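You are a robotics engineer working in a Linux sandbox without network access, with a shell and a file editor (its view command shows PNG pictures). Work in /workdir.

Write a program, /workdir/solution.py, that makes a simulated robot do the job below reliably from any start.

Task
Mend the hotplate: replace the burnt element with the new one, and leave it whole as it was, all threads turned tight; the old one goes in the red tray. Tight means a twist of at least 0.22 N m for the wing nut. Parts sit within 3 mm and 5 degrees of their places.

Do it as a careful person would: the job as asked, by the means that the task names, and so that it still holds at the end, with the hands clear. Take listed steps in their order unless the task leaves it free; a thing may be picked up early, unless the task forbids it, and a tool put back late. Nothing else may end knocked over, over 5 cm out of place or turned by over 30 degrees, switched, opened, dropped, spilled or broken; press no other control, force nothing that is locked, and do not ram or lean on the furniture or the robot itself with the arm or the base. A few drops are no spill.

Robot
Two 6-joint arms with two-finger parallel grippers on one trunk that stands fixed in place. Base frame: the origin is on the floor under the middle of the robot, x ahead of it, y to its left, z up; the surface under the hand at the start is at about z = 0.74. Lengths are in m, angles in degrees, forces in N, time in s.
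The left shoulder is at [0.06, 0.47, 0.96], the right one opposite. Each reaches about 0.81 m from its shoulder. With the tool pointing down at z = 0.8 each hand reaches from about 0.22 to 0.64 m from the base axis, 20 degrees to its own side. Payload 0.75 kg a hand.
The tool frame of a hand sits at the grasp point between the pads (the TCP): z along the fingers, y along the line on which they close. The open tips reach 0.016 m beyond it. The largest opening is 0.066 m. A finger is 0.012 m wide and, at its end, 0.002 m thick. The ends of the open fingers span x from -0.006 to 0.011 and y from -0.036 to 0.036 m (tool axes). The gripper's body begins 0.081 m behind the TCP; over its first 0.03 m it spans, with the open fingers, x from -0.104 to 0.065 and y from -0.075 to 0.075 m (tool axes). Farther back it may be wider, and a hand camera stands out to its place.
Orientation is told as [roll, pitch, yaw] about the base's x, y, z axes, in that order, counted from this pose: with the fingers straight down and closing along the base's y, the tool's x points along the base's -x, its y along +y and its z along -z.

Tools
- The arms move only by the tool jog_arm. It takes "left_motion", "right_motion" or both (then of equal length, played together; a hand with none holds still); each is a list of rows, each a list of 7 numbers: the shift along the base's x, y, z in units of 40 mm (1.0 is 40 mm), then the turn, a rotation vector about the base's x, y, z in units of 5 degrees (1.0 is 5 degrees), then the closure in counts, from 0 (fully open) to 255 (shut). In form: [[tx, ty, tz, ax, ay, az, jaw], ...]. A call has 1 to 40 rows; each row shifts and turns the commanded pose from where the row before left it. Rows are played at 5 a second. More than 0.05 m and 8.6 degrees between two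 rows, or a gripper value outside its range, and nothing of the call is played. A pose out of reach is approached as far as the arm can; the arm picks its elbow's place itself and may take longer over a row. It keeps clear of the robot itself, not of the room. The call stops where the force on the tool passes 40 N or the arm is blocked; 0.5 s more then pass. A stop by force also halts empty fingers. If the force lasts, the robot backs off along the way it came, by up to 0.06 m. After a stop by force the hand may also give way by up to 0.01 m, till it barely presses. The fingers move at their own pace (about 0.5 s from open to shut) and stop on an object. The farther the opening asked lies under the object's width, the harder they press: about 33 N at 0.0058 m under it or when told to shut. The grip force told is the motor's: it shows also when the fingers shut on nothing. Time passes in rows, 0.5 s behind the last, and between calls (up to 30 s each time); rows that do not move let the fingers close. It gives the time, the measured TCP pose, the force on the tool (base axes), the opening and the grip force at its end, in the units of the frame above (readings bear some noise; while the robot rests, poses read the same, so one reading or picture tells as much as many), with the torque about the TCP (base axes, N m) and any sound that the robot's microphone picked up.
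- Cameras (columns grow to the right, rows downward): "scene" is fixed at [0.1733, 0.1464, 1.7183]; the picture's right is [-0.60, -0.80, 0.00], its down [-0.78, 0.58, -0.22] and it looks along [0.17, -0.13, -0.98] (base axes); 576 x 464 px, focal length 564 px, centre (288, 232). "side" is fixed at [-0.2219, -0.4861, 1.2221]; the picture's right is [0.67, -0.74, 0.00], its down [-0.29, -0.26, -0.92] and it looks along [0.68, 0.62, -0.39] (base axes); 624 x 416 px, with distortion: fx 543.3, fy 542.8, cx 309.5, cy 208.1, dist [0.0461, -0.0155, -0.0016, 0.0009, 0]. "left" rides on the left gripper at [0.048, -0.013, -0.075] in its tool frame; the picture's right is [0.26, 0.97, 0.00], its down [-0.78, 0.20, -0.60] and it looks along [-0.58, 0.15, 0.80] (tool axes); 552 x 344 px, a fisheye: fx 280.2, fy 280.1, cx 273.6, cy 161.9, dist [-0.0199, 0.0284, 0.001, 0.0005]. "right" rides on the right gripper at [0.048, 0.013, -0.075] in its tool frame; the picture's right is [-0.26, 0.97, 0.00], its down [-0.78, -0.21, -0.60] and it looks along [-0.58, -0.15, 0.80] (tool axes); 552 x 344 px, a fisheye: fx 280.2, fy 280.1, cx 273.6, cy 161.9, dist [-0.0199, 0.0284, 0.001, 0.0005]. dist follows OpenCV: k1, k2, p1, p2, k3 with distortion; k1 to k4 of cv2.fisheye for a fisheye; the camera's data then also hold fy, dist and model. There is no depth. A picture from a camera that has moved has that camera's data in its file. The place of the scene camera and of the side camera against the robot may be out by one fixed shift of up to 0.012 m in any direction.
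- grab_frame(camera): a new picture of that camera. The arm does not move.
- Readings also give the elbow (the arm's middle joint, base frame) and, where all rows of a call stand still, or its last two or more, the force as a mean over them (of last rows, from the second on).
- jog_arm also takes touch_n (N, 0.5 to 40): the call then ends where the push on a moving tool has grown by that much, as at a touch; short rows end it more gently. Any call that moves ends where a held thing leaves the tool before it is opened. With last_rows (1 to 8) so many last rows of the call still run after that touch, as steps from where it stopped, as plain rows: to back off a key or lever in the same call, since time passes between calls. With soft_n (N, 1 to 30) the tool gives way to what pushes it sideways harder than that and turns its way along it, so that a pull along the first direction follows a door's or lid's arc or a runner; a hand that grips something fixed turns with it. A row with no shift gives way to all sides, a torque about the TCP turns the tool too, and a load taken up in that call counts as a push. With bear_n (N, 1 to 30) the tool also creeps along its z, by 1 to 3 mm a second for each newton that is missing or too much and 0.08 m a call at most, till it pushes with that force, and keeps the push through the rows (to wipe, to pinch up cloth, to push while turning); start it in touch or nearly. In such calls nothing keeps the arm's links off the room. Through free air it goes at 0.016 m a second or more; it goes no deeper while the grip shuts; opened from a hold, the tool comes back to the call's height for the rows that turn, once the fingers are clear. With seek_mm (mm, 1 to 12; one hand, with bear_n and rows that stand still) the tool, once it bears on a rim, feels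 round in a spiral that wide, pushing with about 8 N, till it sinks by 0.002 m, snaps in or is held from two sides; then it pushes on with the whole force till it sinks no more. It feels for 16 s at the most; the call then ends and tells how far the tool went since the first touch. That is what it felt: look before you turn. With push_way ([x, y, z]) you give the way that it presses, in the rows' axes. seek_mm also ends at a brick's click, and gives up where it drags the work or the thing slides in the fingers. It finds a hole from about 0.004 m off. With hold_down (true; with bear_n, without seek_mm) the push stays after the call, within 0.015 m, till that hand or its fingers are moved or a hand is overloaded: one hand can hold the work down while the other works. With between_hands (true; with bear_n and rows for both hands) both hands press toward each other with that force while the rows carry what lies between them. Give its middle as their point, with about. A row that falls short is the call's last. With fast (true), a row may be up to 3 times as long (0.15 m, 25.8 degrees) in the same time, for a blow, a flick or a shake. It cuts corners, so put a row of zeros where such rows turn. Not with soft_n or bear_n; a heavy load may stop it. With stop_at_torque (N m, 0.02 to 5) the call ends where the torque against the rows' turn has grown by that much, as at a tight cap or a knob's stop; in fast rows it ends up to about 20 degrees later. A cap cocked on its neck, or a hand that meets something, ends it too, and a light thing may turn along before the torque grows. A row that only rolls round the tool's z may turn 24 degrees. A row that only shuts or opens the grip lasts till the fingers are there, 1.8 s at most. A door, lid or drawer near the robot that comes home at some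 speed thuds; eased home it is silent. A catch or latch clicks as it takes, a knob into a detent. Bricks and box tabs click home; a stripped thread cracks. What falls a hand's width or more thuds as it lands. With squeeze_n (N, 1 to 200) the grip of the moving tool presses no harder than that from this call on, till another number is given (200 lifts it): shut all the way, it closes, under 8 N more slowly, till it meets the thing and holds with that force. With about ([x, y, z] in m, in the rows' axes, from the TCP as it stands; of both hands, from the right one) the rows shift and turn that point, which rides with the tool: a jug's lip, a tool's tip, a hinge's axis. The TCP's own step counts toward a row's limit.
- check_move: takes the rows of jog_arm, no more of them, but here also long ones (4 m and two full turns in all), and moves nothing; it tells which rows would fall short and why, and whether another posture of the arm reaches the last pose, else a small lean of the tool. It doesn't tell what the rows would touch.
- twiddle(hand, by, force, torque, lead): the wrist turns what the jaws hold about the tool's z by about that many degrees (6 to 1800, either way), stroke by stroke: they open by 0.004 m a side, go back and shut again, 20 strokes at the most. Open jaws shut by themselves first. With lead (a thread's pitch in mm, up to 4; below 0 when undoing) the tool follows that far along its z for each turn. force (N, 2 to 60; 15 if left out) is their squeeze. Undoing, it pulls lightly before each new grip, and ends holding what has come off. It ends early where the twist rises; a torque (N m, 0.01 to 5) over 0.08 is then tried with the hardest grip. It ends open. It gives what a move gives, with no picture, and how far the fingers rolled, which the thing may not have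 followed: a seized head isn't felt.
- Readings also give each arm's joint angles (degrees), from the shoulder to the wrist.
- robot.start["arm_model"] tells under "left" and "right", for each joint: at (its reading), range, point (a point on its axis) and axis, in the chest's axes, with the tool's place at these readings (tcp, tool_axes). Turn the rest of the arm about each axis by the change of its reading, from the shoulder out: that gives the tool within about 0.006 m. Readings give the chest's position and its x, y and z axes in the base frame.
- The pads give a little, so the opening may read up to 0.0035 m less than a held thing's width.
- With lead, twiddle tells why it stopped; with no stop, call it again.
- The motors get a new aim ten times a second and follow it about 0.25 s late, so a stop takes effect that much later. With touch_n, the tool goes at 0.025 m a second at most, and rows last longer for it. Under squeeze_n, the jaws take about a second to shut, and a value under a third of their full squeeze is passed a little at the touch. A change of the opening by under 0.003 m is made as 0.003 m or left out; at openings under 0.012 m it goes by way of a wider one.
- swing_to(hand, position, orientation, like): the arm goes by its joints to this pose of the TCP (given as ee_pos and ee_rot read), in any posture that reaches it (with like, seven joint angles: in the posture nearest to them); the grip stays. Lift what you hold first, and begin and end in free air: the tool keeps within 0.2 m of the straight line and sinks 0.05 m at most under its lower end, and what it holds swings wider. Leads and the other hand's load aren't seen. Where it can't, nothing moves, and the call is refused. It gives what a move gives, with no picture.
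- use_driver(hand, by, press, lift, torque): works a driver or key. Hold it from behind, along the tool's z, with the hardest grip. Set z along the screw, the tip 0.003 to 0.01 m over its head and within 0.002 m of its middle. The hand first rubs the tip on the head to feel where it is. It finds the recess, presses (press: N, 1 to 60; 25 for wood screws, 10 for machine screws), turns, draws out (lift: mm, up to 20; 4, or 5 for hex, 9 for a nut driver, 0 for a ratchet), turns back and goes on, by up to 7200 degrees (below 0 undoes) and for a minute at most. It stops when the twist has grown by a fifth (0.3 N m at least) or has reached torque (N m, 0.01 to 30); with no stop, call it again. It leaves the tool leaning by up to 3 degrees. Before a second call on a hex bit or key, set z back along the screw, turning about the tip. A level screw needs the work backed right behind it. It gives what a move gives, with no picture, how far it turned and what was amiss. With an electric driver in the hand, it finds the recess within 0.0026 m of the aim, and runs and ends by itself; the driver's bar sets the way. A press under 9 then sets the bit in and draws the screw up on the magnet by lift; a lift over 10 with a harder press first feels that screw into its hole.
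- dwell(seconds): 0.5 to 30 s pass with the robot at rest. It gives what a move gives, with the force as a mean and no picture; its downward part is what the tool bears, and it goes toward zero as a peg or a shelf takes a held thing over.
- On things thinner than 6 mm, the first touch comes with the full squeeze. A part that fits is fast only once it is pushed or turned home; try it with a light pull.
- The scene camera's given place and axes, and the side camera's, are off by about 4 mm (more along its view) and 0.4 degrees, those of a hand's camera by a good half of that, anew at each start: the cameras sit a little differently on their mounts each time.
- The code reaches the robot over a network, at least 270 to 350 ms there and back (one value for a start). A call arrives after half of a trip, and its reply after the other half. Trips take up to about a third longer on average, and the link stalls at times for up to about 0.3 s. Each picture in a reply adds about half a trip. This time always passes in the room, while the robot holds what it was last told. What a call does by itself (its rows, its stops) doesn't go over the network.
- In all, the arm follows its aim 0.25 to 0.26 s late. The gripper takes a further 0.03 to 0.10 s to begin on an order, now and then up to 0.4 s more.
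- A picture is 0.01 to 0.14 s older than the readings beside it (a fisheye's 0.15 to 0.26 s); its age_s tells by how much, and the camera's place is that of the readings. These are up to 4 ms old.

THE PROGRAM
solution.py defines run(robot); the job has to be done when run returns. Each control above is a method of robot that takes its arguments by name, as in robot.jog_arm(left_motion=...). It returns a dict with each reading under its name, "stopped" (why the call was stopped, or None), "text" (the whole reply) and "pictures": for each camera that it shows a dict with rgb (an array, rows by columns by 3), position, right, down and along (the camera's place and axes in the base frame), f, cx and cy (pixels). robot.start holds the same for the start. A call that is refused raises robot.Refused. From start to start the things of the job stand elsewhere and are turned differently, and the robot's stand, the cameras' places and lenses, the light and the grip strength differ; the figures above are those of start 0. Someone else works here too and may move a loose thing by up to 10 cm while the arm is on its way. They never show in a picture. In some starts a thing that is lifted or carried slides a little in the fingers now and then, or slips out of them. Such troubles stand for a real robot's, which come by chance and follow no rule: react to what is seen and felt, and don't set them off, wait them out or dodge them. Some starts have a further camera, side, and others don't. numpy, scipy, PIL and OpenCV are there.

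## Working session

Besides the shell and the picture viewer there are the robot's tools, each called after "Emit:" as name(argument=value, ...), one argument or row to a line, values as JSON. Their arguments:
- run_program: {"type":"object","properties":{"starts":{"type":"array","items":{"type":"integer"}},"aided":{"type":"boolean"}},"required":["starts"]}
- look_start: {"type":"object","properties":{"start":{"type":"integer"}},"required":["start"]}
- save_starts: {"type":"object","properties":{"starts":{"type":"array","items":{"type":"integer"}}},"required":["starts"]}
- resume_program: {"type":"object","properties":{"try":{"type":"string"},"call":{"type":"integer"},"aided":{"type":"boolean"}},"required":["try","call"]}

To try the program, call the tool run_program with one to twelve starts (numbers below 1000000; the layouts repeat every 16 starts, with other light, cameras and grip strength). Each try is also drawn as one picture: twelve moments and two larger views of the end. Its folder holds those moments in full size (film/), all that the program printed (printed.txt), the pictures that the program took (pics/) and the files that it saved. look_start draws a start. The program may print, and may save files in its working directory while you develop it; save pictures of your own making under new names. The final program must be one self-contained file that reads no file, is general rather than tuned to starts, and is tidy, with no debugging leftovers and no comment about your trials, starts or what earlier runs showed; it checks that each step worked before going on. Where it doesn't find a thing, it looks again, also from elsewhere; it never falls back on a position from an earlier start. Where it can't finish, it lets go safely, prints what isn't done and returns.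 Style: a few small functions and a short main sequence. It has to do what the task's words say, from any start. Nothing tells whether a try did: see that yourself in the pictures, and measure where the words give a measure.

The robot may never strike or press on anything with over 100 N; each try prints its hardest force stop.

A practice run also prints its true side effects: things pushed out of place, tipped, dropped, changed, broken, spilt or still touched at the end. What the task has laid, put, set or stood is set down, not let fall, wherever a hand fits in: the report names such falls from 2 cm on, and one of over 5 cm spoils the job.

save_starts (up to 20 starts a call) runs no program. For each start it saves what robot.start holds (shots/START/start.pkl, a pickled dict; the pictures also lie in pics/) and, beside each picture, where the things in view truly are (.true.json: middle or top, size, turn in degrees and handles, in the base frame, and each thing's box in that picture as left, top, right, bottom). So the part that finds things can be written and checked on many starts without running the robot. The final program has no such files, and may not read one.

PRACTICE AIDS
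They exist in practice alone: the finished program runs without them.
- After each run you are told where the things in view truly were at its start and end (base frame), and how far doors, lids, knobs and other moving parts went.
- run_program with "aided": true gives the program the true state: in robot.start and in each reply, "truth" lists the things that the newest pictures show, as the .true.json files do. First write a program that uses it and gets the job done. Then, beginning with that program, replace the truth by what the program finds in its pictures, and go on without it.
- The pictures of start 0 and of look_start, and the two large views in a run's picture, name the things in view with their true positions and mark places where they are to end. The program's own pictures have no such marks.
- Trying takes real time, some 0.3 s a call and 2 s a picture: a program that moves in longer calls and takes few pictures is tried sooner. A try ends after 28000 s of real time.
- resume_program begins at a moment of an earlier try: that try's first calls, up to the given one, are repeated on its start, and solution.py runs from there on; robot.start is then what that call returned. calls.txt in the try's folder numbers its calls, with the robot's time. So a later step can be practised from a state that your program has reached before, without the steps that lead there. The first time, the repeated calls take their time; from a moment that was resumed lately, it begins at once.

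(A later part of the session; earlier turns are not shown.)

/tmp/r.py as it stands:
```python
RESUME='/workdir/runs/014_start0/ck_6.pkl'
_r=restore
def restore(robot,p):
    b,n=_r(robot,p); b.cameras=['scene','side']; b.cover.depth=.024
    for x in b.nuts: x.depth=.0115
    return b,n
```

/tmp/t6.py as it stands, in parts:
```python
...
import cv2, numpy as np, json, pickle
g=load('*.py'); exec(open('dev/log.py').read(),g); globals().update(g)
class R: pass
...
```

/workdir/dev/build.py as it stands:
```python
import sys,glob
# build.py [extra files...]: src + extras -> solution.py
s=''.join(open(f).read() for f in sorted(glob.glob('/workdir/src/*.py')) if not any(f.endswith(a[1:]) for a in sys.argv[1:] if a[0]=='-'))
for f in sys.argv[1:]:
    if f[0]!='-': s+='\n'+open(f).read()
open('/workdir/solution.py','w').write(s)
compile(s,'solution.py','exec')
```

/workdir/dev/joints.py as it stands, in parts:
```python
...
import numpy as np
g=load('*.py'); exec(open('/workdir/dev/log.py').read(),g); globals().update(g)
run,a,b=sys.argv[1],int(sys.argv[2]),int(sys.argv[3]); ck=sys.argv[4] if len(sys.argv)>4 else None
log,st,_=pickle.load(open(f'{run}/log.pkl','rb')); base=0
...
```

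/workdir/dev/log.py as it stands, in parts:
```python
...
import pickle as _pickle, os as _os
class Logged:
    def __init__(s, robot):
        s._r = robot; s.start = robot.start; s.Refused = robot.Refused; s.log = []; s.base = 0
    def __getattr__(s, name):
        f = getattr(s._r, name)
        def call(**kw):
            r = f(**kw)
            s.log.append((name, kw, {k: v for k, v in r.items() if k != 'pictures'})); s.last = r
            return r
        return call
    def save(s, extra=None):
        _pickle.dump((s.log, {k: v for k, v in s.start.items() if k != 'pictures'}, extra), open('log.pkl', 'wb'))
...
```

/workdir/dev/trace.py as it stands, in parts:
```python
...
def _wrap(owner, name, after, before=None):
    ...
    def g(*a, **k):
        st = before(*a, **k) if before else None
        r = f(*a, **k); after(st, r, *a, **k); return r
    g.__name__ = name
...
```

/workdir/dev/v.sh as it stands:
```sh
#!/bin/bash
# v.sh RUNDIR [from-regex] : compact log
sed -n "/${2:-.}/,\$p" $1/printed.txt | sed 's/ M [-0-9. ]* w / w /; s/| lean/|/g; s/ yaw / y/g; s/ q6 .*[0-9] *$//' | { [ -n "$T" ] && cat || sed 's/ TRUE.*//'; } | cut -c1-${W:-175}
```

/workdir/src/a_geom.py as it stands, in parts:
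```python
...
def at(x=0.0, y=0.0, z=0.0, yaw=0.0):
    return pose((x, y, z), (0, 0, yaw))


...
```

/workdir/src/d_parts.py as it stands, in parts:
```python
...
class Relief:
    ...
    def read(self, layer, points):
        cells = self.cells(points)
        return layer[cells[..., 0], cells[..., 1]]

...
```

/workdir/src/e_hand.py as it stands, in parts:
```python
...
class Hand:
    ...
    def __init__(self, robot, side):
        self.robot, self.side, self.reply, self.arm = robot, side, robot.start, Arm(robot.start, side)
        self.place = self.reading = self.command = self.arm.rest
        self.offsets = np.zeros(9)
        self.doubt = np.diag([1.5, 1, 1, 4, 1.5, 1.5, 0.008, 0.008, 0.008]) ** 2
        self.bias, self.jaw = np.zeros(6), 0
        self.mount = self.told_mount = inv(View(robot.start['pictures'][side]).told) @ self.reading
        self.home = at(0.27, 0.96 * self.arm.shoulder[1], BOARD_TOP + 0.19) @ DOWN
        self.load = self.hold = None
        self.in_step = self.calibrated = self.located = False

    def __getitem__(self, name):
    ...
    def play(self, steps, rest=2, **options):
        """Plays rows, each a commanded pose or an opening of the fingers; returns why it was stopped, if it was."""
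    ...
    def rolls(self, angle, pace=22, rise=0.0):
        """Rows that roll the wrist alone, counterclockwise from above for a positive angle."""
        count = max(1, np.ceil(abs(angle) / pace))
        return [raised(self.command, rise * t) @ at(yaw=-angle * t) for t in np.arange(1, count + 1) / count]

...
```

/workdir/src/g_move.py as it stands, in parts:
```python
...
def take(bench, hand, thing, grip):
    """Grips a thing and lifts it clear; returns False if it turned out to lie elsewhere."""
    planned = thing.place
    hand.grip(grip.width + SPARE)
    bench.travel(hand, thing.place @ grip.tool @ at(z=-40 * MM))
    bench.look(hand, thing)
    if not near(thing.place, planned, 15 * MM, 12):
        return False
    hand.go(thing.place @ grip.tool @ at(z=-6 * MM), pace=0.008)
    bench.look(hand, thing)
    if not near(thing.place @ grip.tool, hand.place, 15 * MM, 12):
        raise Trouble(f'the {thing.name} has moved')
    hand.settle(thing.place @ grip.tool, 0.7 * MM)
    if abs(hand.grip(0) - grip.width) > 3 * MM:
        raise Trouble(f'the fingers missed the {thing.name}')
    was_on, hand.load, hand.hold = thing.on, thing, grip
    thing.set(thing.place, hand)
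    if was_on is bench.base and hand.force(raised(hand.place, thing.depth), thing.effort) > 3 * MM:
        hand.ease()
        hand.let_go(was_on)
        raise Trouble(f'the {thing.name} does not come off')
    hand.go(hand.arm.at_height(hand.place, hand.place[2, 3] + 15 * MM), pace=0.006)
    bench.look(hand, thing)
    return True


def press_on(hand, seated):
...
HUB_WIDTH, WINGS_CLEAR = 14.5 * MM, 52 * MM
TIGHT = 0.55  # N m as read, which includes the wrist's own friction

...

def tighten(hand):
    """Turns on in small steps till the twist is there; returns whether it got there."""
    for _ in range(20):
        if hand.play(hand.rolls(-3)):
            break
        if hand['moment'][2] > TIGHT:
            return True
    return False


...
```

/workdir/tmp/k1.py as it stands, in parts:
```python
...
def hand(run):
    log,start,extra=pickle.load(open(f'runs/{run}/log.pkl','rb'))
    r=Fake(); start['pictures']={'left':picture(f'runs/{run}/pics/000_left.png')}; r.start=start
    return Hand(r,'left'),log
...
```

Emit:
resume_program(
  try="014_start0",
  call=428,
  aided=true,
)

```text
start 0: the program crashed; ended at 809 s after 26 calls; force stops 0; side effects: hot cover is still touched; picture: runs/015_start0/film.png
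truly, at the start (base frame, m): new element middle [0.373, -0.037, 0.774], turned -80.0 degrees; plate cover middle [0.39, 0.18, 0.808], turned -90.0 degrees; wing nut middle [0.39, 0.248, 0.806], turned -90.0 degrees; wing nut middle [0.39, 0.112, 0.806], turned -90.0 degrees; burnt element middle [0.359, 0.18, 0.788], turned -90.0 degrees; hot tray top [0.37, -0.187, 0.756], turned -90.0 degrees; hotplate middle [0.37, 0.18, 0.783], turned -90.0 degrees; repair board middle [0.35, 0.18, 0.754], turned -90.0 degrees; red tray middle [0.37, -0.187, 0.767], turned -90.0 degrees; hotplate leaflet middle [0.648, 0.064, 0.873], turned -91.0 degrees
truly, at the end (base frame, m): new element middle [0.36, 0.179, 0.788], turned -91.0 degrees; plate cover middle [0.392, 0.179, 0.835], turned -90.0 degrees; wing nut middle [0.388, 0.327, 0.763], turned -90.0 degrees; wing nut middle [0.228, 0.247, 0.763], turned 60.0 degrees; burnt element middle [0.371, -0.186, 0.768], turned -90.0 degrees; hot tray top [0.371, -0.187, 0.756], turned -90.0 degrees; hotplate middle [0.371, 0.18, 0.783], turned -90.0 degrees; repair board middle [0.351, 0.18, 0.754], turned -90.0 degrees; hotplate leaflet middle [0.648, 0.064, 0.873], turned -91.0 degrees; red tray middle [0.371, -0.187, 0.767], turned -90.0 degrees
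ld cover True 0.78/220/n1 off -0.1 0.1 -0.1 -0.5 -0.7 0.7 at (-47.6 267.2 -27.4 | lean 0.4 0.0 yaw -0.5) TRUE [([0.346, 0.448, 0.782], -90.0, 0)]
[800.5 #447] left go miss 0.1 -1.4 0.1 -0.1 -0.1 -0.1 (-0.2 1.4 116.8 | lean 0.8 0.4 yaw 0.8) F -9.2 6.9 -3.3 M -0.12 -0.25 -0.02 w 27.2 q6 41.5 
     #448 held cover True 0.82/220/n1 off -0.0 0.1 -0.1 -0.5 -0.9 0.7 at (-0.3 1.8 47.9 | lean -0.0 -0.1 yaw 0.1) TRUE [([0.391, 0.181, 0.857], -90.0, 0)]
[803.0 #449] left go miss -0.4 -0.2 -1.0 0.0 0.1 -0.1 (0.5 0.2 100.9 | lean 0.8 0.5 yaw 0.8) F 1.2 -2.2 1.1 M 0.17 0.23 0.00 w 27.2 q6 41.5 
     #450 held cover True 0.82/219/n1 off -0.1 0.1 -0.1 -0.5 -0.8 0.6 at (0.1 0.4 32.0 | lean -0.0 0.0 yaw 0.2) TRUE [([0.392, 0.18, 0.841], -90.0, 0)]
[809.4 #454] settled 4 miss -0.3 0.1 0.8 -0.2 -0.2 -0.1 (0.4 -0.1 94.6 | lean 1.0 0.3 yaw 0.7) F 8.2 -6.2 -4.7 M 0.03 0.08 -0.04 w 27.2 q6 41.5 
Traceback (most recent call last):
  File "solution.py", line 1424, in run
    while steps and attempt(b, *steps[0]): steps.pop(0)
                    ~~~~~~~^^^^^^^^^^^^^^
  File "solution.py", line 1411, in _att
    print(f'== {step.__name__} {thing.name}  real {_time.time() - _T0:.0f}s cpu {_time.process_time():.0f}s'); return _f(bench, step, thing, *a)
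                                                                                                                      ~~^^^^^^^^^^^^^^^^^^^^^^^^
  File "solution.py", line 1293, in attempt
    step(bench, thing)
    ~~~~^^^^^^^^^^^^^^
  File "solution.py", line 1265, in put_in
    move(bench, part, part.seat[None], bench.base)
    ~~~~^^^^^^^^^^^^^^^^^^^^^^^^^^^^^^^^^^^^^^^^^^
  File "solution.py", line 1146, in move
    put(bench, leg.hand, leg.place, onto if leg.last else None)
    ~~~^^^^^^^^^^^^^^^^^^^^^^^^^^^^^^^^^^^^^^^^^^^^^^^^^^^^^^^^
  File "solution.py", line 1118, in put
    press_on(hand, tool())
    ~~~~~~~~^^^^^^^^^^^^^^
  File "solution.py", line 1098, in press_on
    if hand.force(raised(goal, thing.depth - 4 * MM), 9, wrist=False, step=2 * MM) < 1.5 * MM:
       ~~~~~~~~~~^^^^^^^^^^^^^^^^^^^^^^^^^^^^^^^^^^^^^^^^^^^^^^^^^^^^^^^^^^^^^^^^^
  File "solution.py", line 1379, in g
    st = before(*a, **k) if before else None
         ~~~~~~^^^^^^^^^
TypeError: <lambda>() got an unexpected keyword argument 'wrist'
```

```bash
cd /workdir && sed -i 's/st = before(\*a, \*\*k) if before/st = before(*a) if before/; s/r = f(\*a, \*\*k); after(st, r, \*a, \*\*k); return r/r = f(*a, **k); after(st, r, *a, **(k if name in ("play", "go") else {})); return r/' dev/trace.py && python3 dev/build.py dev/log.py dev/trace.py /tmp/r.py
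```

```text
(no output)
```

Emit:
resume_program(
  try="014_start0",
  call=428,
  aided=true,
)

```text
start 0: the program ran to its end; ended at 1376 s after 333 calls; force stops 0; side effects: none; picture: runs/016_start0/film.png
truly, at the start (base frame, m): new element middle [0.373, -0.037, 0.774], turned -80.0 degrees; plate cover middle [0.39, 0.18, 0.808], turned -90.0 degrees; wing nut middle [0.39, 0.248, 0.806], turned -90.0 degrees; wing nut middle [0.39, 0.112, 0.806], turned -90.0 degrees; burnt element middle [0.359, 0.18, 0.788], turned -90.0 degrees; hot tray top [0.37, -0.187, 0.756], turned -90.0 degrees; hotplate middle [0.37, 0.18, 0.783], turned -90.0 degrees; repair board middle [0.35, 0.18, 0.754], turned -90.0 degrees; red tray middle [0.37, -0.187, 0.767], turned -90.0 degrees; hotplate leaflet middle [0.648, 0.064, 0.873], turned -91.0 degrees
truly, at the end (base frame, m): new element middle [0.36, 0.179, 0.788], turned -91.0 degrees; plate cover middle [0.392, 0.179, 0.808], turned -90.0 degrees; wing nut middle [0.391, 0.248, 0.806], turned -168.0 degrees; wing nut middle [0.391, 0.112, 0.806], turned 25.0 degrees; burnt element middle [0.371, -0.186, 0.768], turned -90.0 degrees; hot tray top [0.371, -0.187, 0.756], turned -90.0 degrees; hotplate middle [0.371, 0.18, 0.783], turned -90.0 degrees; repair board middle [0.351, 0.18, 0.754], turned -90.0 degrees; red tray middle [0.371, -0.187, 0.767], turned -90.0 degrees
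6 -87.9 
     #739 loc left hotplate 0.94/206/n1 d 0.1 -0.1 -0.0 -0.0 0.0 0.0
     #739 find right wing nut True 0.92/122/n1 d 0.0 -0.0 0.1 0.0 -0.0 0.9 at (0.0 -68.0 43.3 | lean 0.0 0.0 yaw -45.3) on hotplate TRUE [([0.391, 0.248, 0.806], -168.0, 0), ([0.391, 0.112, 0.807], -135.0, 0)]
[1333.3 #741] settled 1 miss 0.4 -0.1 1.6 -0.2 -0.0 -0.2 (-0.4 -67.9 62.2 | lean 0.0 -0.2 yaw 44.9) F 0.4 -0.4 -4.5 M -0.12 -0.15 -0.01 w 51.8 q6 93.3 
[1335.3 #742] gripped (-0.3 -68.0 62.5 | lean -0.0 -0.2 yaw 45.0) F 4.4 -4.9 -3.0 M 0.15 0.14 -0.02 w 14.7 q6 93.3 
[1343.8 #743] stroke (-1.2 -68.7 62.3 | lean 0.3 0.0 yaw -135.3) F 4.1 -6.2 -2.2 M 0.14 0.19 0.08 w 14.7 q6 -87.1 
     #745 loc left hotplate 0.90/215/n1 d 0.1 -0.0 -0.1 0.0 0.0 -0.0
     #745 find right wing nut True 0.88/122/n1 d -0.0 0.0 -0.0 0.0 -0.0 5.2 at (0.0 -68.0 42.7 | lean 0.0 0.0 yaw 139.0) on hotplate TRUE [([0.391, 0.248, 0.806], -168.0, 0), ([0.391, 0.112, 0.807], 49.0, 0)]
[1349.1 #746] settled 0 miss -0.2 0.6 -0.8 0.1 -0.1 0.3 (0.2 -68.6 64.0 | lean 0.1 0.1 yaw 48.7) F 0.1 -1.1 -3.9 M 0.09 -0.01 -0.06 w 51.8 q6 96.8 
[1351.1 #747] gripped (-0.3 -68.2 64.2 | lean 0.3 -0.1 yaw 49.2) F -1.3 -1.1 -1.0 M -0.04 -0.11 -0.05 w 14.7 q6 97.3 
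[1353.7 #748] stroke (-0.6 -68.5 64.4 | lean 0.3 0.0 yaw 10.7) F 1.2 -0.2 0.9 M 0.00 0.09 -0.03 w 13.8 q6 58.8 stopped in row 6 (left hand): the torque grew by the amount asked; the commanded pose is now the measured one
   TEXT ["left joints allow a turn about the tool's z of: [230.0, -110.0]", 'stopped in row 6 (left hand): the torque grew by the amount asked; the commanded pose is now the measured one']
[1362.2 #754] tightened True in 6 (-0.8 -68.5 64.5 | lean 0.7 0.4 yaw -4.4) F 0.3 -1.0 0.3 M 0.16 0.05 0.58 w 14.1 q6 43.1 
[1366.6 #756] left go miss -2.9 2.9 -7.9 1.0 -0.6 -0.4 (2.9 -70.9 96.1 | lean 0.6 1.0 yaw -45.8) F 1.8 -3.5 -4.0 M 0.01 0.02 0.01 w 52.2 q6 1.5 
     #757 loc left hotplate 0.87/236/n1 d -0.5 0.0 -0.0 0.2 -0.1 0.1
     #757 find right wing nut True 0.94/134/n2 d 0.0 -0.0 0.3 0.0 -0.0 29.5 at (0.0 -68.0 42.9 | lean 0.0 0.0 yaw 115.1) on hotplate TRUE [([0.391, 0.248, 0.806], -168.0, 0), ([0.391, 0.112, 0.806], 25.0, 0)]
[1371.2 #759] left go miss -2.6 2.8 -6.7 0.9 -0.3 -0.5 (5.3 -73.8 133.8 | lean 0.7 1.9 yaw -45.3) F 0.7 -0.4 -6.1 M -0.16 -0.25 0.05 w 52.2 q6 1.4 
[1376.1 #761] left go miss -1.7 0.2 1.4 0.1 0.3 0.1 (-116.2 262.0 188.5 | lean -0.3 0.1 yaw -0.6) F 8.9 -1.6 0.0 M -0.06 -0.27 0.01 w 52.2 q6 7.4 
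LEFT UNDONE [] real 706s cpu 12s
```

```bash
cd /workdir && dev/v.sh runs/016_start0 | grep -v "go miss\| loc " | awk '/screw_on right/{exit} {print}' | sed -n '8,40p' ; echo ...; grep "stroke\|tightened\|TEXT\|Trouble" runs/016_start0/printed.txt | sed 's/| lean/|/' | cut -c1-150 | awk 'NR<=3 || /tight|stopped|Trouble/'; grep "find .* wing nut" runs/016_start0/printed.txt | awk '{printf "%s ", $18}'
```

```text
[787.4 #440] settled 4 miss -0.6 0.1 0.9 0.4 -0.1 -0.2 (-44.2 266.1 28.0 | 0.5 0.4 y-0.7) F 2.0 -0.8 -6.0 w 45.1
[789.4 #441] gripped (-44.2 266.1 28.3 | 0.5 0.4 y-0.7) F 2.0 0.1 -2.1 w 27.2
     #443 held cover True 0.79/219/n1 off 0.3 0.0 -0.6 -0.3 -0.1 0.2 at (-47.3 266.6 -27.0 | 0.7 0.1 y-0.8)
     #445 held cover True 0.79/219/n1 off 0.4 0.0 -0.6 -0.3 -0.3 0.2 at (-1.3 3.0 48.7 | -0.2 -0.1 y0.3)
     #447 held cover True 0.79/218/n1 off 0.4 0.0 -0.6 -0.4 -0.3 0.2 at (1.5 0.7 33.3 | -0.4 0.1 y0.3)
[807.5 #453] settled 6 miss 0.0 0.2 0.8 -0.4 0.0 -0.3 (0.4 -0.1 94.1 | 0.3 -0.0 y0.4) F 4.4 -4.8 -5.8 w 27.2
[811.9 #456] forced 3 left -0.1 (0.0 -0.0 88.3 | 0.8 -0.4 y0.4) F -9.4 7.6 -1.1 w 27.2
[828.0 #467] forced 11 left 1.7 (0.5 -0.7 67.1 | -0.1 0.4 y0.2) F 2.7 -0.1 13.4 w 27.2
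     #471 find cover True 0.81/185/n1 d 0.9 -0.5 -0.6 0.1 -0.1 0.2 at (0.9 -0.5 -0.6 | -0.1 -0.1 y0.2) on hotplate
== checkpoint 7 at call 471
== screw_on left wing nut  real 66s cpu 2s
  plan left wing nut left w37 cost 0.1 from (-3.4 146.3 21.9 | 0.7 0.3 y-0.0) to (-0.0 68.0 72.7 | -0.0 0.0 y0.0) last True 0.0s
     #474 find left wing nut True 0.99/134/n1 d 0.6 2.1 -0.0 0.7 -0.6 0.4 at (-3.0 148.3 -0.1 | 0.1 -0.3 y0.4) on None
  plan left wing nut left w37 cost 0.1 from (-3.0 148.1 21.9 | 0.1 -0.3 y0.4) to (-0.0 68.0 72.7 | -0.0 0.0 y0.0) last True 0.0s
     #477 find left wing nut True 0.96/131/n1 d -0.5 -0.7 0.3 -0.6 0.8 -0.6 at (-3.5 147.6 0.2 | 0.9 0.2 y-0.2) on None
     #479 find left wing nut True 0.90/129/n1 d -0.2 0.2 0.0 0.2 0.1 -0.2 at (-3.7 147.8 0.2 | 0.9 0.0 y-0.4) on None
[858.9 #487] settled 8 miss 0.0 -0.1 1.0 0.0 -0.2 -0.6 (-3.4 147.9 21.2 | 1.2 0.0 y0.2) F 6.9 -3.1 -3.7 w 55.0
[860.9 #488] gripped (-3.3 148.6 21.6 | 1.2 0.1 y0.4) F 7.1 -3.5 0.0 w 36.8
     #490 held left wing nut True 0.79/128/n1 off -0.2 0.0 -0.0 0.3 0.3 0.4 at (-5.4 149.6 12.4 | 2.1 0.2 y-0.0)
     #492 held left wing nut True 0.79/128/n1 off -0.2 0.1 0.0 0.5 -0.0 0.6 at (-0.1 68.2 86.2 | -0.7 0.3 y0.2)
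     #494 held left wing nut True 0.73/128/n1 off -0.3 0.1 0.1 0.2 -0.1 0.5 at (1.2 67.3 72.2 | -0.6 -0.2 y0.4)
[871.7 #496] settled 2 miss -0.2 -0.2 0.1 0.0 0.2 -0.2 (-0.0 68.1 86.7 | -0.1 -0.2 y0.7) F -7.9 3.9 0.5 w 36.8
[876.0 #499] forced 3 left -0.6 (-0.1 67.8 79.7 | 0.7 -0.6 y0.8) F -7.8 4.6 1.2 w 36.8
[881.8 #503] forced 4 left 2.1 (-0.5 67.8 71.9 | 0.1 -0.3 y0.4) F 0.0 -1.4 16.7 w 36.8
     #507 find left wing nut True 0.92/131/n1 d -0.0 0.0 -0.4 -0.0 0.0 -0.0 at (0.0 68.0 50.3 | 0.0 0.0 y-0.0) on hotplate
     #510 find left wing nut True 0.93/134/n1 d 0.0 -0.0 0.6 -0.0 0.0 -0.2 at (0.0 68.0 50.9 | 0.0 0.0 y-0.2) on hotplate
     #512 find left wing nut True 0.84/131/n1 d 0.0 -0.0 0.1 -0.0 0.0 -0.3 at (0.0 68.0 51.0 | 0.0 0.0 y-0.6) on hotplate
[900.1 #514] settled 1 miss 0.3 -0.5 1.1 -0.4 0.0 0.5 (-0.3 68.5 70.4 | -0.0 -0.4 y88.9) F -0.7 0.7 -5.2 w 51.8
[902.1 #515] gripped (-0.4 67.7 71.1 | -0.0 -0.3 y88.9) F -1.4 1.0 -0.6 w 14.7
[905.3 #516] stroke (-1.2 66.7 70.9 | 0.1 -0.1 y-122.7) F -2.8 2.4 0.4 w 14.7
     #518 find left wing nut True 0.89/130/n1 d 0.0 -0.0 0.4 0.0 -0.0 3.9 at (0.0 68.0 50.6 | 0.0 0.0 y151.3) on hotplate
[911.9 #520] settled 1 miss -0.7 -0.4 0.3 0.2 0.1 -0.0 (0.7 68.4 70.8 | -0.1 0.2 y61.3) F 6.6 -4.6 -3.7 w 51.8
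[913.9 #521] gripped (-0.4 69.0 71.0 | 0.1 -0.0 y61.4) F 7.8 -4.8 0.0 w 14.7
...
[905.3 #516] stroke (-1.2 66.7 70.9 | 0.1 -0.1 yaw -122.7) F -2.8 2.4 0.4 M -0.07 0.16 0.16 w 14.7 q6 -88.5 
[917.3 #522] stroke (-1.7 66.9 70.7 | 0.2 0.3 yaw -121.8) F 4.0 -4.1 0.2 M 0.09 0.35 0.07 w 14.7 q6 -88.2 
[930.9 #529] stroke (-1.5 66.3 70.7 | -0.0 0.2 yaw -122.4) F -4.0 1.0 3.6 M 0.07 0.29 0.13 w 14.7 q6 -88.6 
[1070.2 #594] stroke (-0.9 67.4 64.2 | 0.3 0.4 yaw 1.1) F -1.1 1.1 -0.2 M -0.01 -0.18 -0.08 w 13.8 q6 34.3 stopped in row 9 (left hand): the torque gr
   TEXT ["left joints allow a turn about the tool's z of: [210.0, -140.0]", 'stopped in row 9 (left hand): the torque grew by the amount asked; the co
[1080.1 #601] tightened True in 7 (-1.1 67.5 64.1 | 0.6 0.9 yaw -16.7) F -1.0 -0.8 0.1 M 0.28 -0.21 0.57 w 14.1 q6 15.7 
[1353.7 #748] stroke (-0.6 -68.5 64.4 | 0.3 0.0 yaw 10.7) F 1.2 -0.2 0.9 M 0.00 0.09 -0.03 w 13.8 q6 58.8 stopped in row 6 (left hand): the torque gre
   TEXT ["left joints allow a turn about the tool's z of: [230.0, -110.0]", 'stopped in row 6 (left hand): the torque grew by the amount asked; the co
[1362.2 #754] tightened True in 6 (-0.8 -68.5 64.5 | 0.7 0.4 yaw -4.4) F 0.3 -1.0 0.3 M 0.16 0.05 0.58 w 14.1 q6 43.1 
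-0.1 0.2 0.2 50.3 50.9 51.0 50.6 50.0 49.4 48.6 48.2 47.5 46.7 46.3 45.6 45.1 44.3 43.7 44.0 0.8 -0.6 -1.0 50.6 50.1 50.0 49.6 48.6 48.1 47.8 47.1 46.2 45.9 45.3 44.5 43.9 43.3 42.7 42.9 
```

View /workdir/runs/016_start0/film.png

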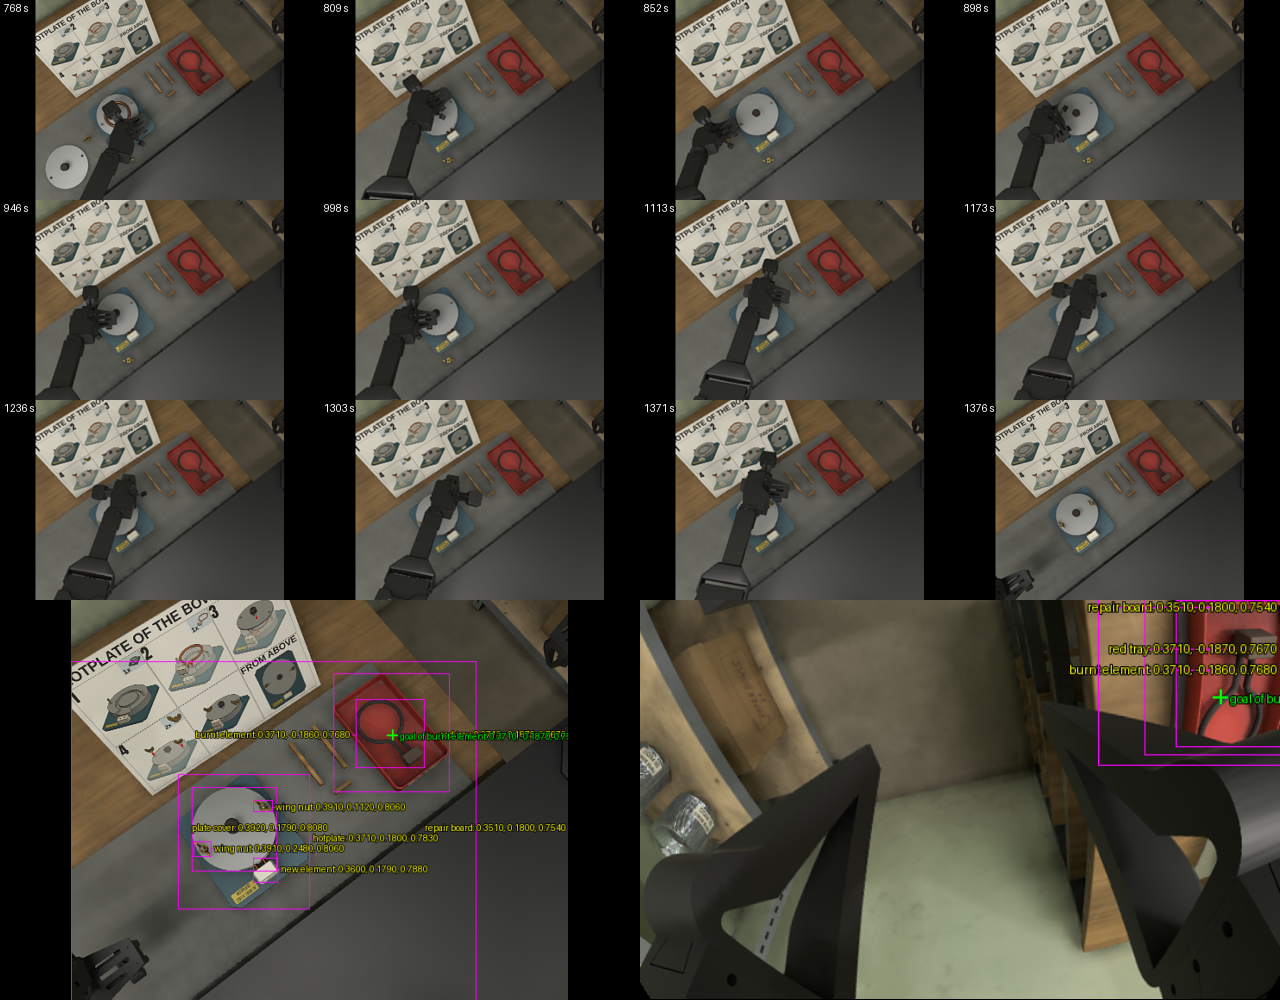

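```bash
cd /workdir && python3 - <<'EOF'
p='src/g_move.py'; s=open(p).read()
s=s.replace("TIGHT = 0.55  # N m as read, which includes the wrist's own friction","TIGHT = 0.45  # N m over the wrist's own friction")
s=s.replace('''def tighten(hand):
    """Turns on in small steps till the twist is there; returns whether it got there."""
    for _ in range(20):
        if hand.play(hand.rolls(-3)):
            break
        if hand['moment'][2] > TIGHT:
            return True
    return False
''','''def tighten(hand):
    """Turns on in small steps till the twist is there; returns whether it got there."""
    for _ in range(20):
        if hand.play(hand.rolls(-3)):
            break
        if hand['moment'][2] > TIGHT + max(0.1, np.median(hand.drags)):
            return True
    return False
''')
s=s.replace('''        return True
    nut.local = nut.local @ at(z=min''','''        return True
    hand.drags.append(abs(hand['moment'][2]))
    nut.local = nut.local @ at(z=min''')
open(p,'w').write(s)
p='src/e_hand.py'; s=open(p).read()
s=s.replace("        self.load = self.hold = None\n","        self.load = self.hold = None\n        self.drags = [0.1]  # the twists read while the wrist rolled freely\n")
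open(p,'w').write(s)
p='dev/log.py'; s=open(p).read()
s=s.replace("class Logged:","""import builtins as _bi
def print(*a):
    with open('trace.txt', 'a') as f: _bi.print(*a, file=f)
    if str(a[0]).startswith(('Trouble', 'LEFT', 'Not done')): _bi.print(*a)
class Logged:""",1)
open(p,'w').write(s)
EOF
sed -i 's/printed.txt/trace.txt/' dev/v.sh
sed -i "s#exec(open('/workdir/dev/log.py').read(),g); globals().update(g)#exec(open('/workdir/dev/log.py').read(),g); del g['print']; globals().update(g)#" dev/joints.py
sed -i "s#exec(open('dev/log.py').read(),g); globals().update(g)#exec(open('dev/log.py').read(),g); del g['print']; globals().update(g)#" /tmp/t6.py; cp /tmp/t6.py dev/plans.py
python3 dev/build.py dev/log.py dev/trace.py
```

```text
(no output)
```

Emit:
run_program(
  starts=[1,5,6,9,11,12],
  aided=true,
)

```text
start 1: the program ran to its end; ended at 1670 s after 868 calls; force stops 0; side effects: none; picture: runs/017_start1/film.png
truly, at the start (base frame, m): new element middle [0.389, -0.09, 0.774], turned -90.0 degrees; plate cover middle [0.39, 0.13, 0.808], turned -90.0 degrees; wing nut middle [0.39, 0.198, 0.806], turned -90.0 degrees; wing nut middle [0.39, 0.062, 0.806], turned -90.0 degrees; burnt element middle [0.359, 0.13, 0.788], turned -90.0 degrees; hot tray top [0.37, -0.237, 0.756], turned -90.0 degrees; red tray middle [0.37, -0.237, 0.767], turned -90.0 degrees; hotplate middle [0.37, 0.13, 0.783], turned -90.0 degrees; repair board middle [0.35, 0.13, 0.754], turned -90.0 degrees; hotplate leaflet middle [0.677, 0.077, 0.873], turned -94.0 degrees
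truly, at the end (base frame, m): new element middle [0.358, 0.134, 0.788], turned -88.0 degrees; plate cover middle [0.389, 0.134, 0.808], turned -88.0 degrees; wing nut middle [0.387, 0.202, 0.806], turned 4.0 degrees; wing nut middle [0.391, 0.066, 0.806], turned 13.0 degrees; burnt element middle [0.37, -0.236, 0.768], turned -90.0 degrees; hot tray top [0.371, -0.237, 0.756], turned -90.0 degrees; red tray middle [0.371, -0.237, 0.767], turned -90.0 degrees; hotplate middle [0.369, 0.134, 0.783], turned -88.0 degrees; repair board middle [0.351, 0.13, 0.754], turned -90.0 degrees
Trouble: the right wing nut does not turn.
LEFT UNDONE [] real 1704s cpu 48s

start 5: the program ran to its end; ended at 1654 s after 878 calls; force stops 0; side effects: none; picture: runs/017_start5/film.png
truly, at the start (base frame, m): new element middle [0.333, -0.061, 0.764], turned -7.0 degrees; plate cover middle [0.44, 0.13, 0.808], turned -90.0 degrees; wing nut middle [0.44, 0.198, 0.806], turned -90.0 degrees; wing nut middle [0.44, 0.062, 0.806], turned -90.0 degrees; burnt element middle [0.409, 0.13, 0.788], turned -90.0 degrees; hot tray top [0.42, -0.237, 0.756], turned -90.0 degrees; hotplate middle [0.42, 0.13, 0.783], turned -90.0 degrees; repair board middle [0.4, 0.13, 0.754], turned -90.0 degrees; red tray middle [0.42, -0.237, 0.767], turned -90.0 degrees
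truly, at the end (base frame, m): new element middle [0.409, 0.13, 0.788], turned -91.0 degrees; plate cover middle [0.44, 0.13, 0.808], turned -90.0 degrees; wing nut middle [0.439, 0.198, 0.806], turned -124.0 degrees; wing nut middle [0.439, 0.062, 0.806], turned 6.0 degrees; burnt element middle [0.421, -0.236, 0.768], turned -90.0 degrees; hot tray top [0.42, -0.237, 0.756], turned -90.0 degrees; red tray middle [0.42, -0.237, 0.767], turned -90.0 degrees; hotplate middle [0.419, 0.13, 0.783], turned -90.0 degrees; repair board middle [0.4, 0.13, 0.754], turned -90.0 degrees
LEFT UNDONE [] real 1653s cpu 40s

start 6: the program ran to its end; ended at 133 s after 50 calls; force stops 0; side effects: none; picture: runs/017_start6/film.png
truly, at the start (base frame, m): new element middle [0.471, -0.05, 0.771], turned 104.0 degrees; plate cover middle [0.44, 0.13, 0.808], turned -90.0 degrees; wing nut middle [0.44, 0.198, 0.806], turned -90.0 degrees; wing nut middle [0.44, 0.062, 0.806], turned -90.0 degrees; burnt element middle [0.409, 0.13, 0.788], turned -90.0 degrees; hot tray top [0.42, -0.237, 0.756], turned -90.0 degrees; red tray middle [0.42, -0.237, 0.767], turned -90.0 degrees; hotplate middle [0.42, 0.13, 0.783], turned -90.0 degrees; repair board middle [0.4, 0.13, 0.754], turned -90.0 degrees; hotplate leaflet middle [0.711, 0.135, 0.873], turned -87.0 degrees
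truly, at the end (base frame, m): new element middle [0.471, -0.05, 0.771], turned 104.0 degrees; plate cover middle [0.44, 0.13, 0.808], turned -90.0 degrees; wing nut middle [0.44, 0.198, 0.806], turned -90.0 degrees; wing nut middle [0.44, 0.062, 0.806], turned -90.0 degrees; burnt element middle [0.409, 0.13, 0.788], turned -90.0 degrees; hot tray top [0.42, -0.237, 0.756], turned -90.0 degrees; red tray middle [0.42, -0.237, 0.767], turned -90.0 degrees; hotplate middle [0.42, 0.13, 0.783], turned -90.0 degrees; repair board middle [0.4, 0.13, 0.754], turned -90.0 degrees
Trouble: the left camera does not see the hotplate.
Trouble: the left camera does not see the hotplate.
Trouble: the left camera does not see the hotplate.
Trouble: the left camera does not see the hotplate.
Trouble: the left camera does not see the hotplate.
Trouble: the left camera does not see the hotplate.
LEFT UNDONE [('take_off', 'left wing nut'), ('take_off', 'right wing nut'), ('take_off', 'cover'), ('take_out', 'burnt element'), ('put_in', 'new element'), ('discard', 'burnt element'), ('put_in', 'cover'), ('screw_on', 'left wing nut'), ('screw_on', 'right wing nut')] real 92s cpu 29s

start 9: the program ran to its end; ended at 673 s after 339 calls; force stops 0; side effects: none; picture: runs/017_start9/film.png
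truly, at the start (base frame, m): new element middle [0.439, -0.14, 0.774], turned -90.0 degrees; plate cover middle [0.44, 0.08, 0.808], turned -90.0 degrees; wing nut middle [0.44, 0.148, 0.806], turned -90.0 degrees; wing nut middle [0.44, 0.012, 0.806], turned -90.0 degrees; burnt element middle [0.409, 0.08, 0.788], turned -90.0 degrees; hot tray top [0.42, -0.287, 0.756], turned -90.0 degrees; hotplate middle [0.42, 0.08, 0.783], turned -90.0 degrees; repair board middle [0.4, 0.08, 0.754], turned -90.0 degrees; red tray middle [0.42, -0.287, 0.767], turned -90.0 degrees
truly, at the end (base frame, m): new element middle [0.439, -0.14, 0.774], turned -90.0 degrees; plate cover middle [0.44, 0.08, 0.808], turned -90.0 degrees; wing nut middle [0.44, 0.148, 0.814], turned 50.0 degrees; wing nut middle [0.44, 0.012, 0.806], turned -90.0 degrees; burnt element middle [0.409, 0.08, 0.788], turned -90.0 degrees; hot tray top [0.42, -0.287, 0.756], turned -90.0 degrees; red tray middle [0.42, -0.287, 0.767], turned -90.0 degrees; hotplate middle [0.42, 0.08, 0.783], turned -90.0 degrees; repair board middle [0.4, 0.08, 0.754], turned -90.0 degrees
Trouble: no hand can bring the left wing nut to its place.
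Trouble: no hand can bring the left wing nut to its place.
Trouble: no hand can bring the left wing nut to its place.
Trouble: no hand can bring the left wing nut to its place.
Trouble: no hand can bring the left wing nut to its place.
Trouble: no hand can bring the left wing nut to its place.
LEFT UNDONE [('take_off', 'left wing nut'), ('take_off', 'right wing nut'), ('take_off', 'cover'), ('take_out', 'burnt element'), ('put_in', 'new element'), ('discard', 'burnt element'), ('put_in', 'cover'), ('screw_on', 'left wing nut'), ('screw_on', 'right wing nut')] real 636s cpu 20s

start 11: the program ran to its end; ended at 719 s after 349 calls; force stops 0; side effects: none; picture: runs/017_start11/film.png
truly, at the start (base frame, m): new element middle [0.389, -0.19, 0.774], turned -90.0 degrees; plate cover middle [0.39, 0.03, 0.808], turned -90.0 degrees; wing nut middle [0.39, 0.098, 0.806], turned -90.0 degrees; wing nut middle [0.39, -0.038, 0.806], turned -90.0 degrees; burnt element middle [0.359, 0.03, 0.788], turned -90.0 degrees; hot tray top [0.37, -0.337, 0.756], turned -90.0 degrees; red tray middle [0.37, -0.337, 0.767], turned -90.0 degrees; hotplate middle [0.37, 0.03, 0.783], turned -90.0 degrees; repair board middle [0.35, 0.03, 0.754], turned -90.0 degrees; hotplate leaflet middle [0.662, -0.021, 0.873], turned -93.0 degrees
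truly, at the end (base frame, m): new element middle [0.389, -0.19, 0.774], turned -90.0 degrees; plate cover middle [0.39, 0.029, 0.808], turned -90.0 degrees; wing nut middle [0.39, 0.097, 0.814], turned 42.0 degrees; wing nut middle [0.39, -0.039, 0.806], turned -90.0 degrees; burnt element middle [0.359, 0.029, 0.788], turned -90.0 degrees; hot tray top [0.37, -0.337, 0.756], turned -90.0 degrees; red tray middle [0.37, -0.337, 0.767], turned -90.0 degrees; green tray middle [0.58, 0.692, 0.76], turned -90.0 degrees
Trouble: no hand can bring the left wing nut to its place.
Trouble: no hand can bring the left wing nut to its place.
Trouble: no hand can bring the left wing nut to its place.
Trouble: no hand can bring the left wing nut to its place.
Trouble: no hand can bring the left wing nut to its place.
Trouble: no hand can bring the left wing nut to its place.
LEFT UNDONE [('take_off', 'left wing nut'), ('take_off', 'right wing nut'), ('take_off', 'cover'), ('take_out', 'burnt element'), ('put_in', 'new element'), ('discard', 'burnt element'), ('put_in', 'cover'), ('screw_on', 'left wing nut'), ('screw_on', 'right wing nut')] real 703s cpu 31s

start 12: the program ran to its end; ended at 707 s after 361 calls; force stops 0; side effects: none; picture: runs/017_start12/film.png
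truly, at the start (base frame, m): new element middle [0.498, -0.012, 0.774], turned 175.0 degrees; plate cover middle [0.49, 0.18, 0.808], turned -90.0 degrees; wing nut middle [0.49, 0.248, 0.806], turned -90.0 degrees; wing nut middle [0.49, 0.112, 0.806], turned -90.0 degrees; burnt element middle [0.459, 0.18, 0.788], turned -90.0 degrees; hot tray top [0.47, -0.187, 0.756], turned -90.0 degrees; red tray middle [0.47, -0.187, 0.767], turned -90.0 degrees; hotplate middle [0.47, 0.18, 0.783], turned -90.0 degrees; repair board middle [0.45, 0.18, 0.754], turned -90.0 degrees; hotplate leaflet middle [0.747, 0.098, 0.873], turned -89.0 degrees
truly, at the end (base frame, m): new element middle [0.498, -0.012, 0.774], turned 175.0 degrees; plate cover middle [0.491, 0.18, 0.808], turned -90.0 degrees; wing nut middle [0.491, 0.248, 0.814], turned 64.0 degrees; wing nut middle [0.491, 0.112, 0.806], turned -90.0 degrees; burnt element middle [0.46, 0.18, 0.788], turned -90.0 degrees; hot tray top [0.47, -0.187, 0.756], turned -90.0 degrees; red tray middle [0.47, -0.187, 0.767], turned -90.0 degrees; repair board middle [0.45, 0.18, 0.754], turned -90.0 degrees; hotplate middle [0.471, 0.18, 0.783], turned -90.0 degrees
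Trouble: no hand can bring the left wing nut to its place.
Trouble: no hand can bring the left wing nut to its place.
Trouble: no hand can bring the left wing nut to its place.
Trouble: no hand can bring the left wing nut to its place.
Trouble: no hand can bring the left wing nut to its place.
Trouble: no hand can bring the left wing nut to its place.
LEFT UNDONE [('take_off', 'left wing nut'), ('take_off', 'right wing nut'), ('take_off', 'cover'), ('take_out', 'burnt element'), ('put_in', 'new element'), ('discard', 'burnt element'), ('put_in', 'cover'), ('screw_on', 'left wing nut'), ('screw_on', 'right wing nut')] real 665s cpu 20s
```

```bash
cd /workdir && for s in 9 11 12; do echo "--- $s"; dev/v.sh runs/017_start$s | grep -v "go miss" | awk '/^Trouble/{exit} {print}' | (head -7; echo ..; tail -3); done; echo --- 6; dev/v.sh runs/017_start6 | head -22 | grep -v "go miss"; echo --- 1;  dev/v.sh runs/017_start1 | grep -B12 -A3 "^Trouble" 
```

```text
--- 9
== checkpoint 0 at call 0
== take_off left wing nut  real 0s cpu 1s
     #9 find hotplate True 0.89/579/n1 d - at (445.5 87.8 752.2 | -0.0 -0.2 y0.0) on None
     #9 find tray True 0.79/405/n1 d - at (-19.2 -368.4 1.3 | -0.1 0.2 y0.0) on None
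     #9 find board True 0.69/307/n4 d - at (0.8 -1.4 0.0 | 0.0 -0.0 y0.3) on None
     #9 find new element True 0.85/808/n1 d - at (30.4 -221.0 -14.4 | 1.1 -0.1 y0.1) on None
     #9 find left wing nut True 0.92/142/n1 d -0.0 -0.0 1.5 -0.0 -0.0 0.3 at (0.0 68.0 44.5 | 0.0 0.0 y0.3) on hotplate
..
[239.3 #123] settled 3 miss -0.6 -0.1 -0.8 0.1 -0.0 0.1 (0.6 68.2 73.0 | 0.1 0.4 y-132.0) F 2.2 -2.2 3.0 w 51.8
[241.4 #124] gripped (0.5 68.2 71.7 | -0.0 0.4 y-132.0) F 4.0 -3.5 6.6 w 14.9
  no plan
--- 11
== checkpoint 0 at call 0
== take_off left wing nut  real 0s cpu 1s
     #9 find hotplate True 0.79/566/n1 d - at (402.4 34.6 752.1 | -0.1 -0.1 y0.1) on None
     #9 find tray True 0.63/436/n8 d - at (-20.4 -368.2 0.8 | -0.1 0.1 y-0.2) on None
     #9 find board True 0.64/298/n4 d - at (-1.0 -0.8 -0.0 | 0.0 -0.1 y0.5) on None
     #9 find new element True 0.86/818/n1 d - at (30.0 -221.1 -13.5 | 0.6 0.3 y-0.2) on None
     #9 find left wing nut True 0.93/139/n1 d -0.0 -0.0 1.0 0.0 0.0 -0.1 at (0.0 68.0 44.0 | -0.0 -0.0 y-0.1) on hotplate
..
--- 12
== checkpoint 0 at call 0
== take_off left wing nut  real 0s cpu 1s
     #9 find hotplate True 0.82/591/n1 d - at (487.6 173.7 752.2 | -0.1 -0.2 y-0.3) on None
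     #9 find tray True 0.80/446/n1 d - at (-20.0 -366.6 1.1 | -0.0 0.2 y0.1) on None
     #9 find board True 0.80/302/n1 d - at (0.4 -0.9 0.0 | -0.0 0.0 y0.1) on None
     #9 find new element True 0.91/814/n1 d - at (6.0 -225.5 -12.6 | -0.3 3.8 y-95.4) on None
     #9 find left wing nut True 0.96/143/n1 d -0.0 -0.0 0.6 -0.0 -0.0 0.3 at (0.0 68.0 43.6 | -0.0 -0.0 y0.3) on hotplate
..
--- 6
== checkpoint 0 at call 0
== take_off left wing nut  real 0s cpu 1s
     #9 find hotplate True 0.64/599/n8 d - at (443.8 132.0 752.1 | 0.0 -0.1 y-1.1) on None
     #9 find tray True 0.78/446/n1 d - at (-14.8 -368.8 0.6 | -0.1 0.1 y0.7) on None
     #9 find board True 0.90/298/n1 d - at (2.1 -2.3 0.0 | -0.0 0.0 y0.8) on None
     #9 find new element True 0.93/839/n1 d - at (8.0 -198.5 -14.8 | -5.9 13.9 y-164.5) on None
     #9 find left wing nut True 0.93/147/n1 d 0.0 -0.0 2.1 0.0 -0.0 2.0 at (0.0 68.0 45.1 | -0.0 0.0 y2.0) on hotplate
     calibrated left True -0.6 1.4 -6.0 0.0 -0.1 -0.0
     #12 loc left hotplate 0.20/414/n8 d 0.0 0.0 0.0 -0.0 -0.0 0.0
Trouble: the left camera does not see the hotplate.
     #16 find hotplate True 0.63/599/n10 d -0.0 -0.1 0.1 0.1 0.0 0.0 at (443.8 131.9 752.1 | 0.1 -0.2 y-1.0) on None
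     #16 find tray True 0.79/446/n1 d 0.1 -0.0 0.1 -0.0 -0.1 0.0 at (-14.9 -368.7 1.1 | -0.3 0.2 y0.7) on None
     #16 find board True 0.96/291/n1 d 0.3 0.0 0.1 0.1 0.0 -0.0 at (2.4 -2.2 0.0 | -0.0 0.0 y0.7) on None
     #16 find new element True 0.93/839/n1 d -0.6 -0.1 1.5 -0.1 0.4 -0.0 at (7.4 -198.6 -13.1 | -5.5 14.2 y-164.6) on None
     #16 find left wing nut True 0.93/148/n1 d 0.0 -0.0 1.4 -0.0 0.0 -0.1 at (-0.0 68.0 46.4 | 0.0 0.0 y1.9) on hotplate
--- 1
[464.1 #235] settled 5 miss -0.2 -0.1 -0.6 0.7 -0.4 -0.0 (0.2 -67.9 71.1 | 0.4 0.7 y-142.8) F -4.8 4.7 2.0 w 51.9
[466.2 #236] gripped (-0.2 -68.0 71.0 | 0.6 0.7 y-142.8) F -7.2 10.0 1.1 w 15.0
     #239 loc left hotplate 0.91/204/n1 d 0.1 -0.3 0.0 -0.1 -0.0 -0.0
     #239 find right wing nut True 0.84/130/n1 d -0.0 -0.0 0.0 0.0 0.0 -2.2 at (0.0 -68.0 50.7 | 0.0 -0.0 y-53.4) on hotplate
[478.5 #242] settled 2 miss -0.1 -0.7 -0.4 0.1 -0.2 -0.2 (0.1 -67.3 71.6 | 0.2 0.2 y-143.3) F 0.4 1.1 -5.4 w 51.9
[480.6 #243] gripped (0.3 -67.8 72.4 | 0.0 0.1 y-143.3) F 5.8 -5.9 -3.0 w 14.6
     #246 loc left hotplate 0.91/200/n1 d 0.2 0.5 -0.2 0.1 -0.0 0.0
     #246 find right wing nut True 0.85/131/n1 d -0.0 -0.0 0.1 0.0 0.0 -0.5 at (0.0 -68.0 50.8 | 0.0 -0.0 y128.3) on hotplate
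[491.3 #248] settled 1 miss 0.2 -0.0 -0.7 -0.2 0.1 0.1 (-0.2 -68.0 72.0 | -0.1 -0.2 y-141.9) F 1.0 0.5 2.7 w 51.7
[493.4 #249] gripped (-0.2 -68.1 71.8 | -0.1 -0.2 y-141.9) F -2.3 3.1 3.6 w 15.0
[495.4 #250] STOP (-4.4 -77.2 73.2 | -1.1 0.4 y-78.4) F 3.4 -7.1 5.9 w 24.5 q6 -24.5 stopped in row 6 (left hand): the arm was blocked (hand on something outside); the command
   TEXT ["left joints allow a turn about the tool's z of: [150.0, -200.0]", 'stops so far: 1', 'stopped in row 6 (left hand): the arm was blocked (hand on something outside); 
Trouble: the right wing nut does not turn.
[500.4 #252] left go miss -4.2 1.0 -11.6 0.3 0.6 1.6 (1.9 -75.8 114.7 | -1.6 0.6 y-81.1) F -1.6 1.4 -5.3 w 52.4
[505.8 #254] left go miss -1.4 1.1 0.2 0.1 0.2 -0.2 (-117.7 303.9 189.6 | -0.2 0.1 y0.2) F 7.2 -2.0 -1.6 w 52.4
     #255 find hotplate True 0.63/590/n10 d -1.9 4.2 0.0 -0.0 -0.0 1.7 at (386.8 150.5 752.0 | -0.0 -0.0 y1.6) on None
```

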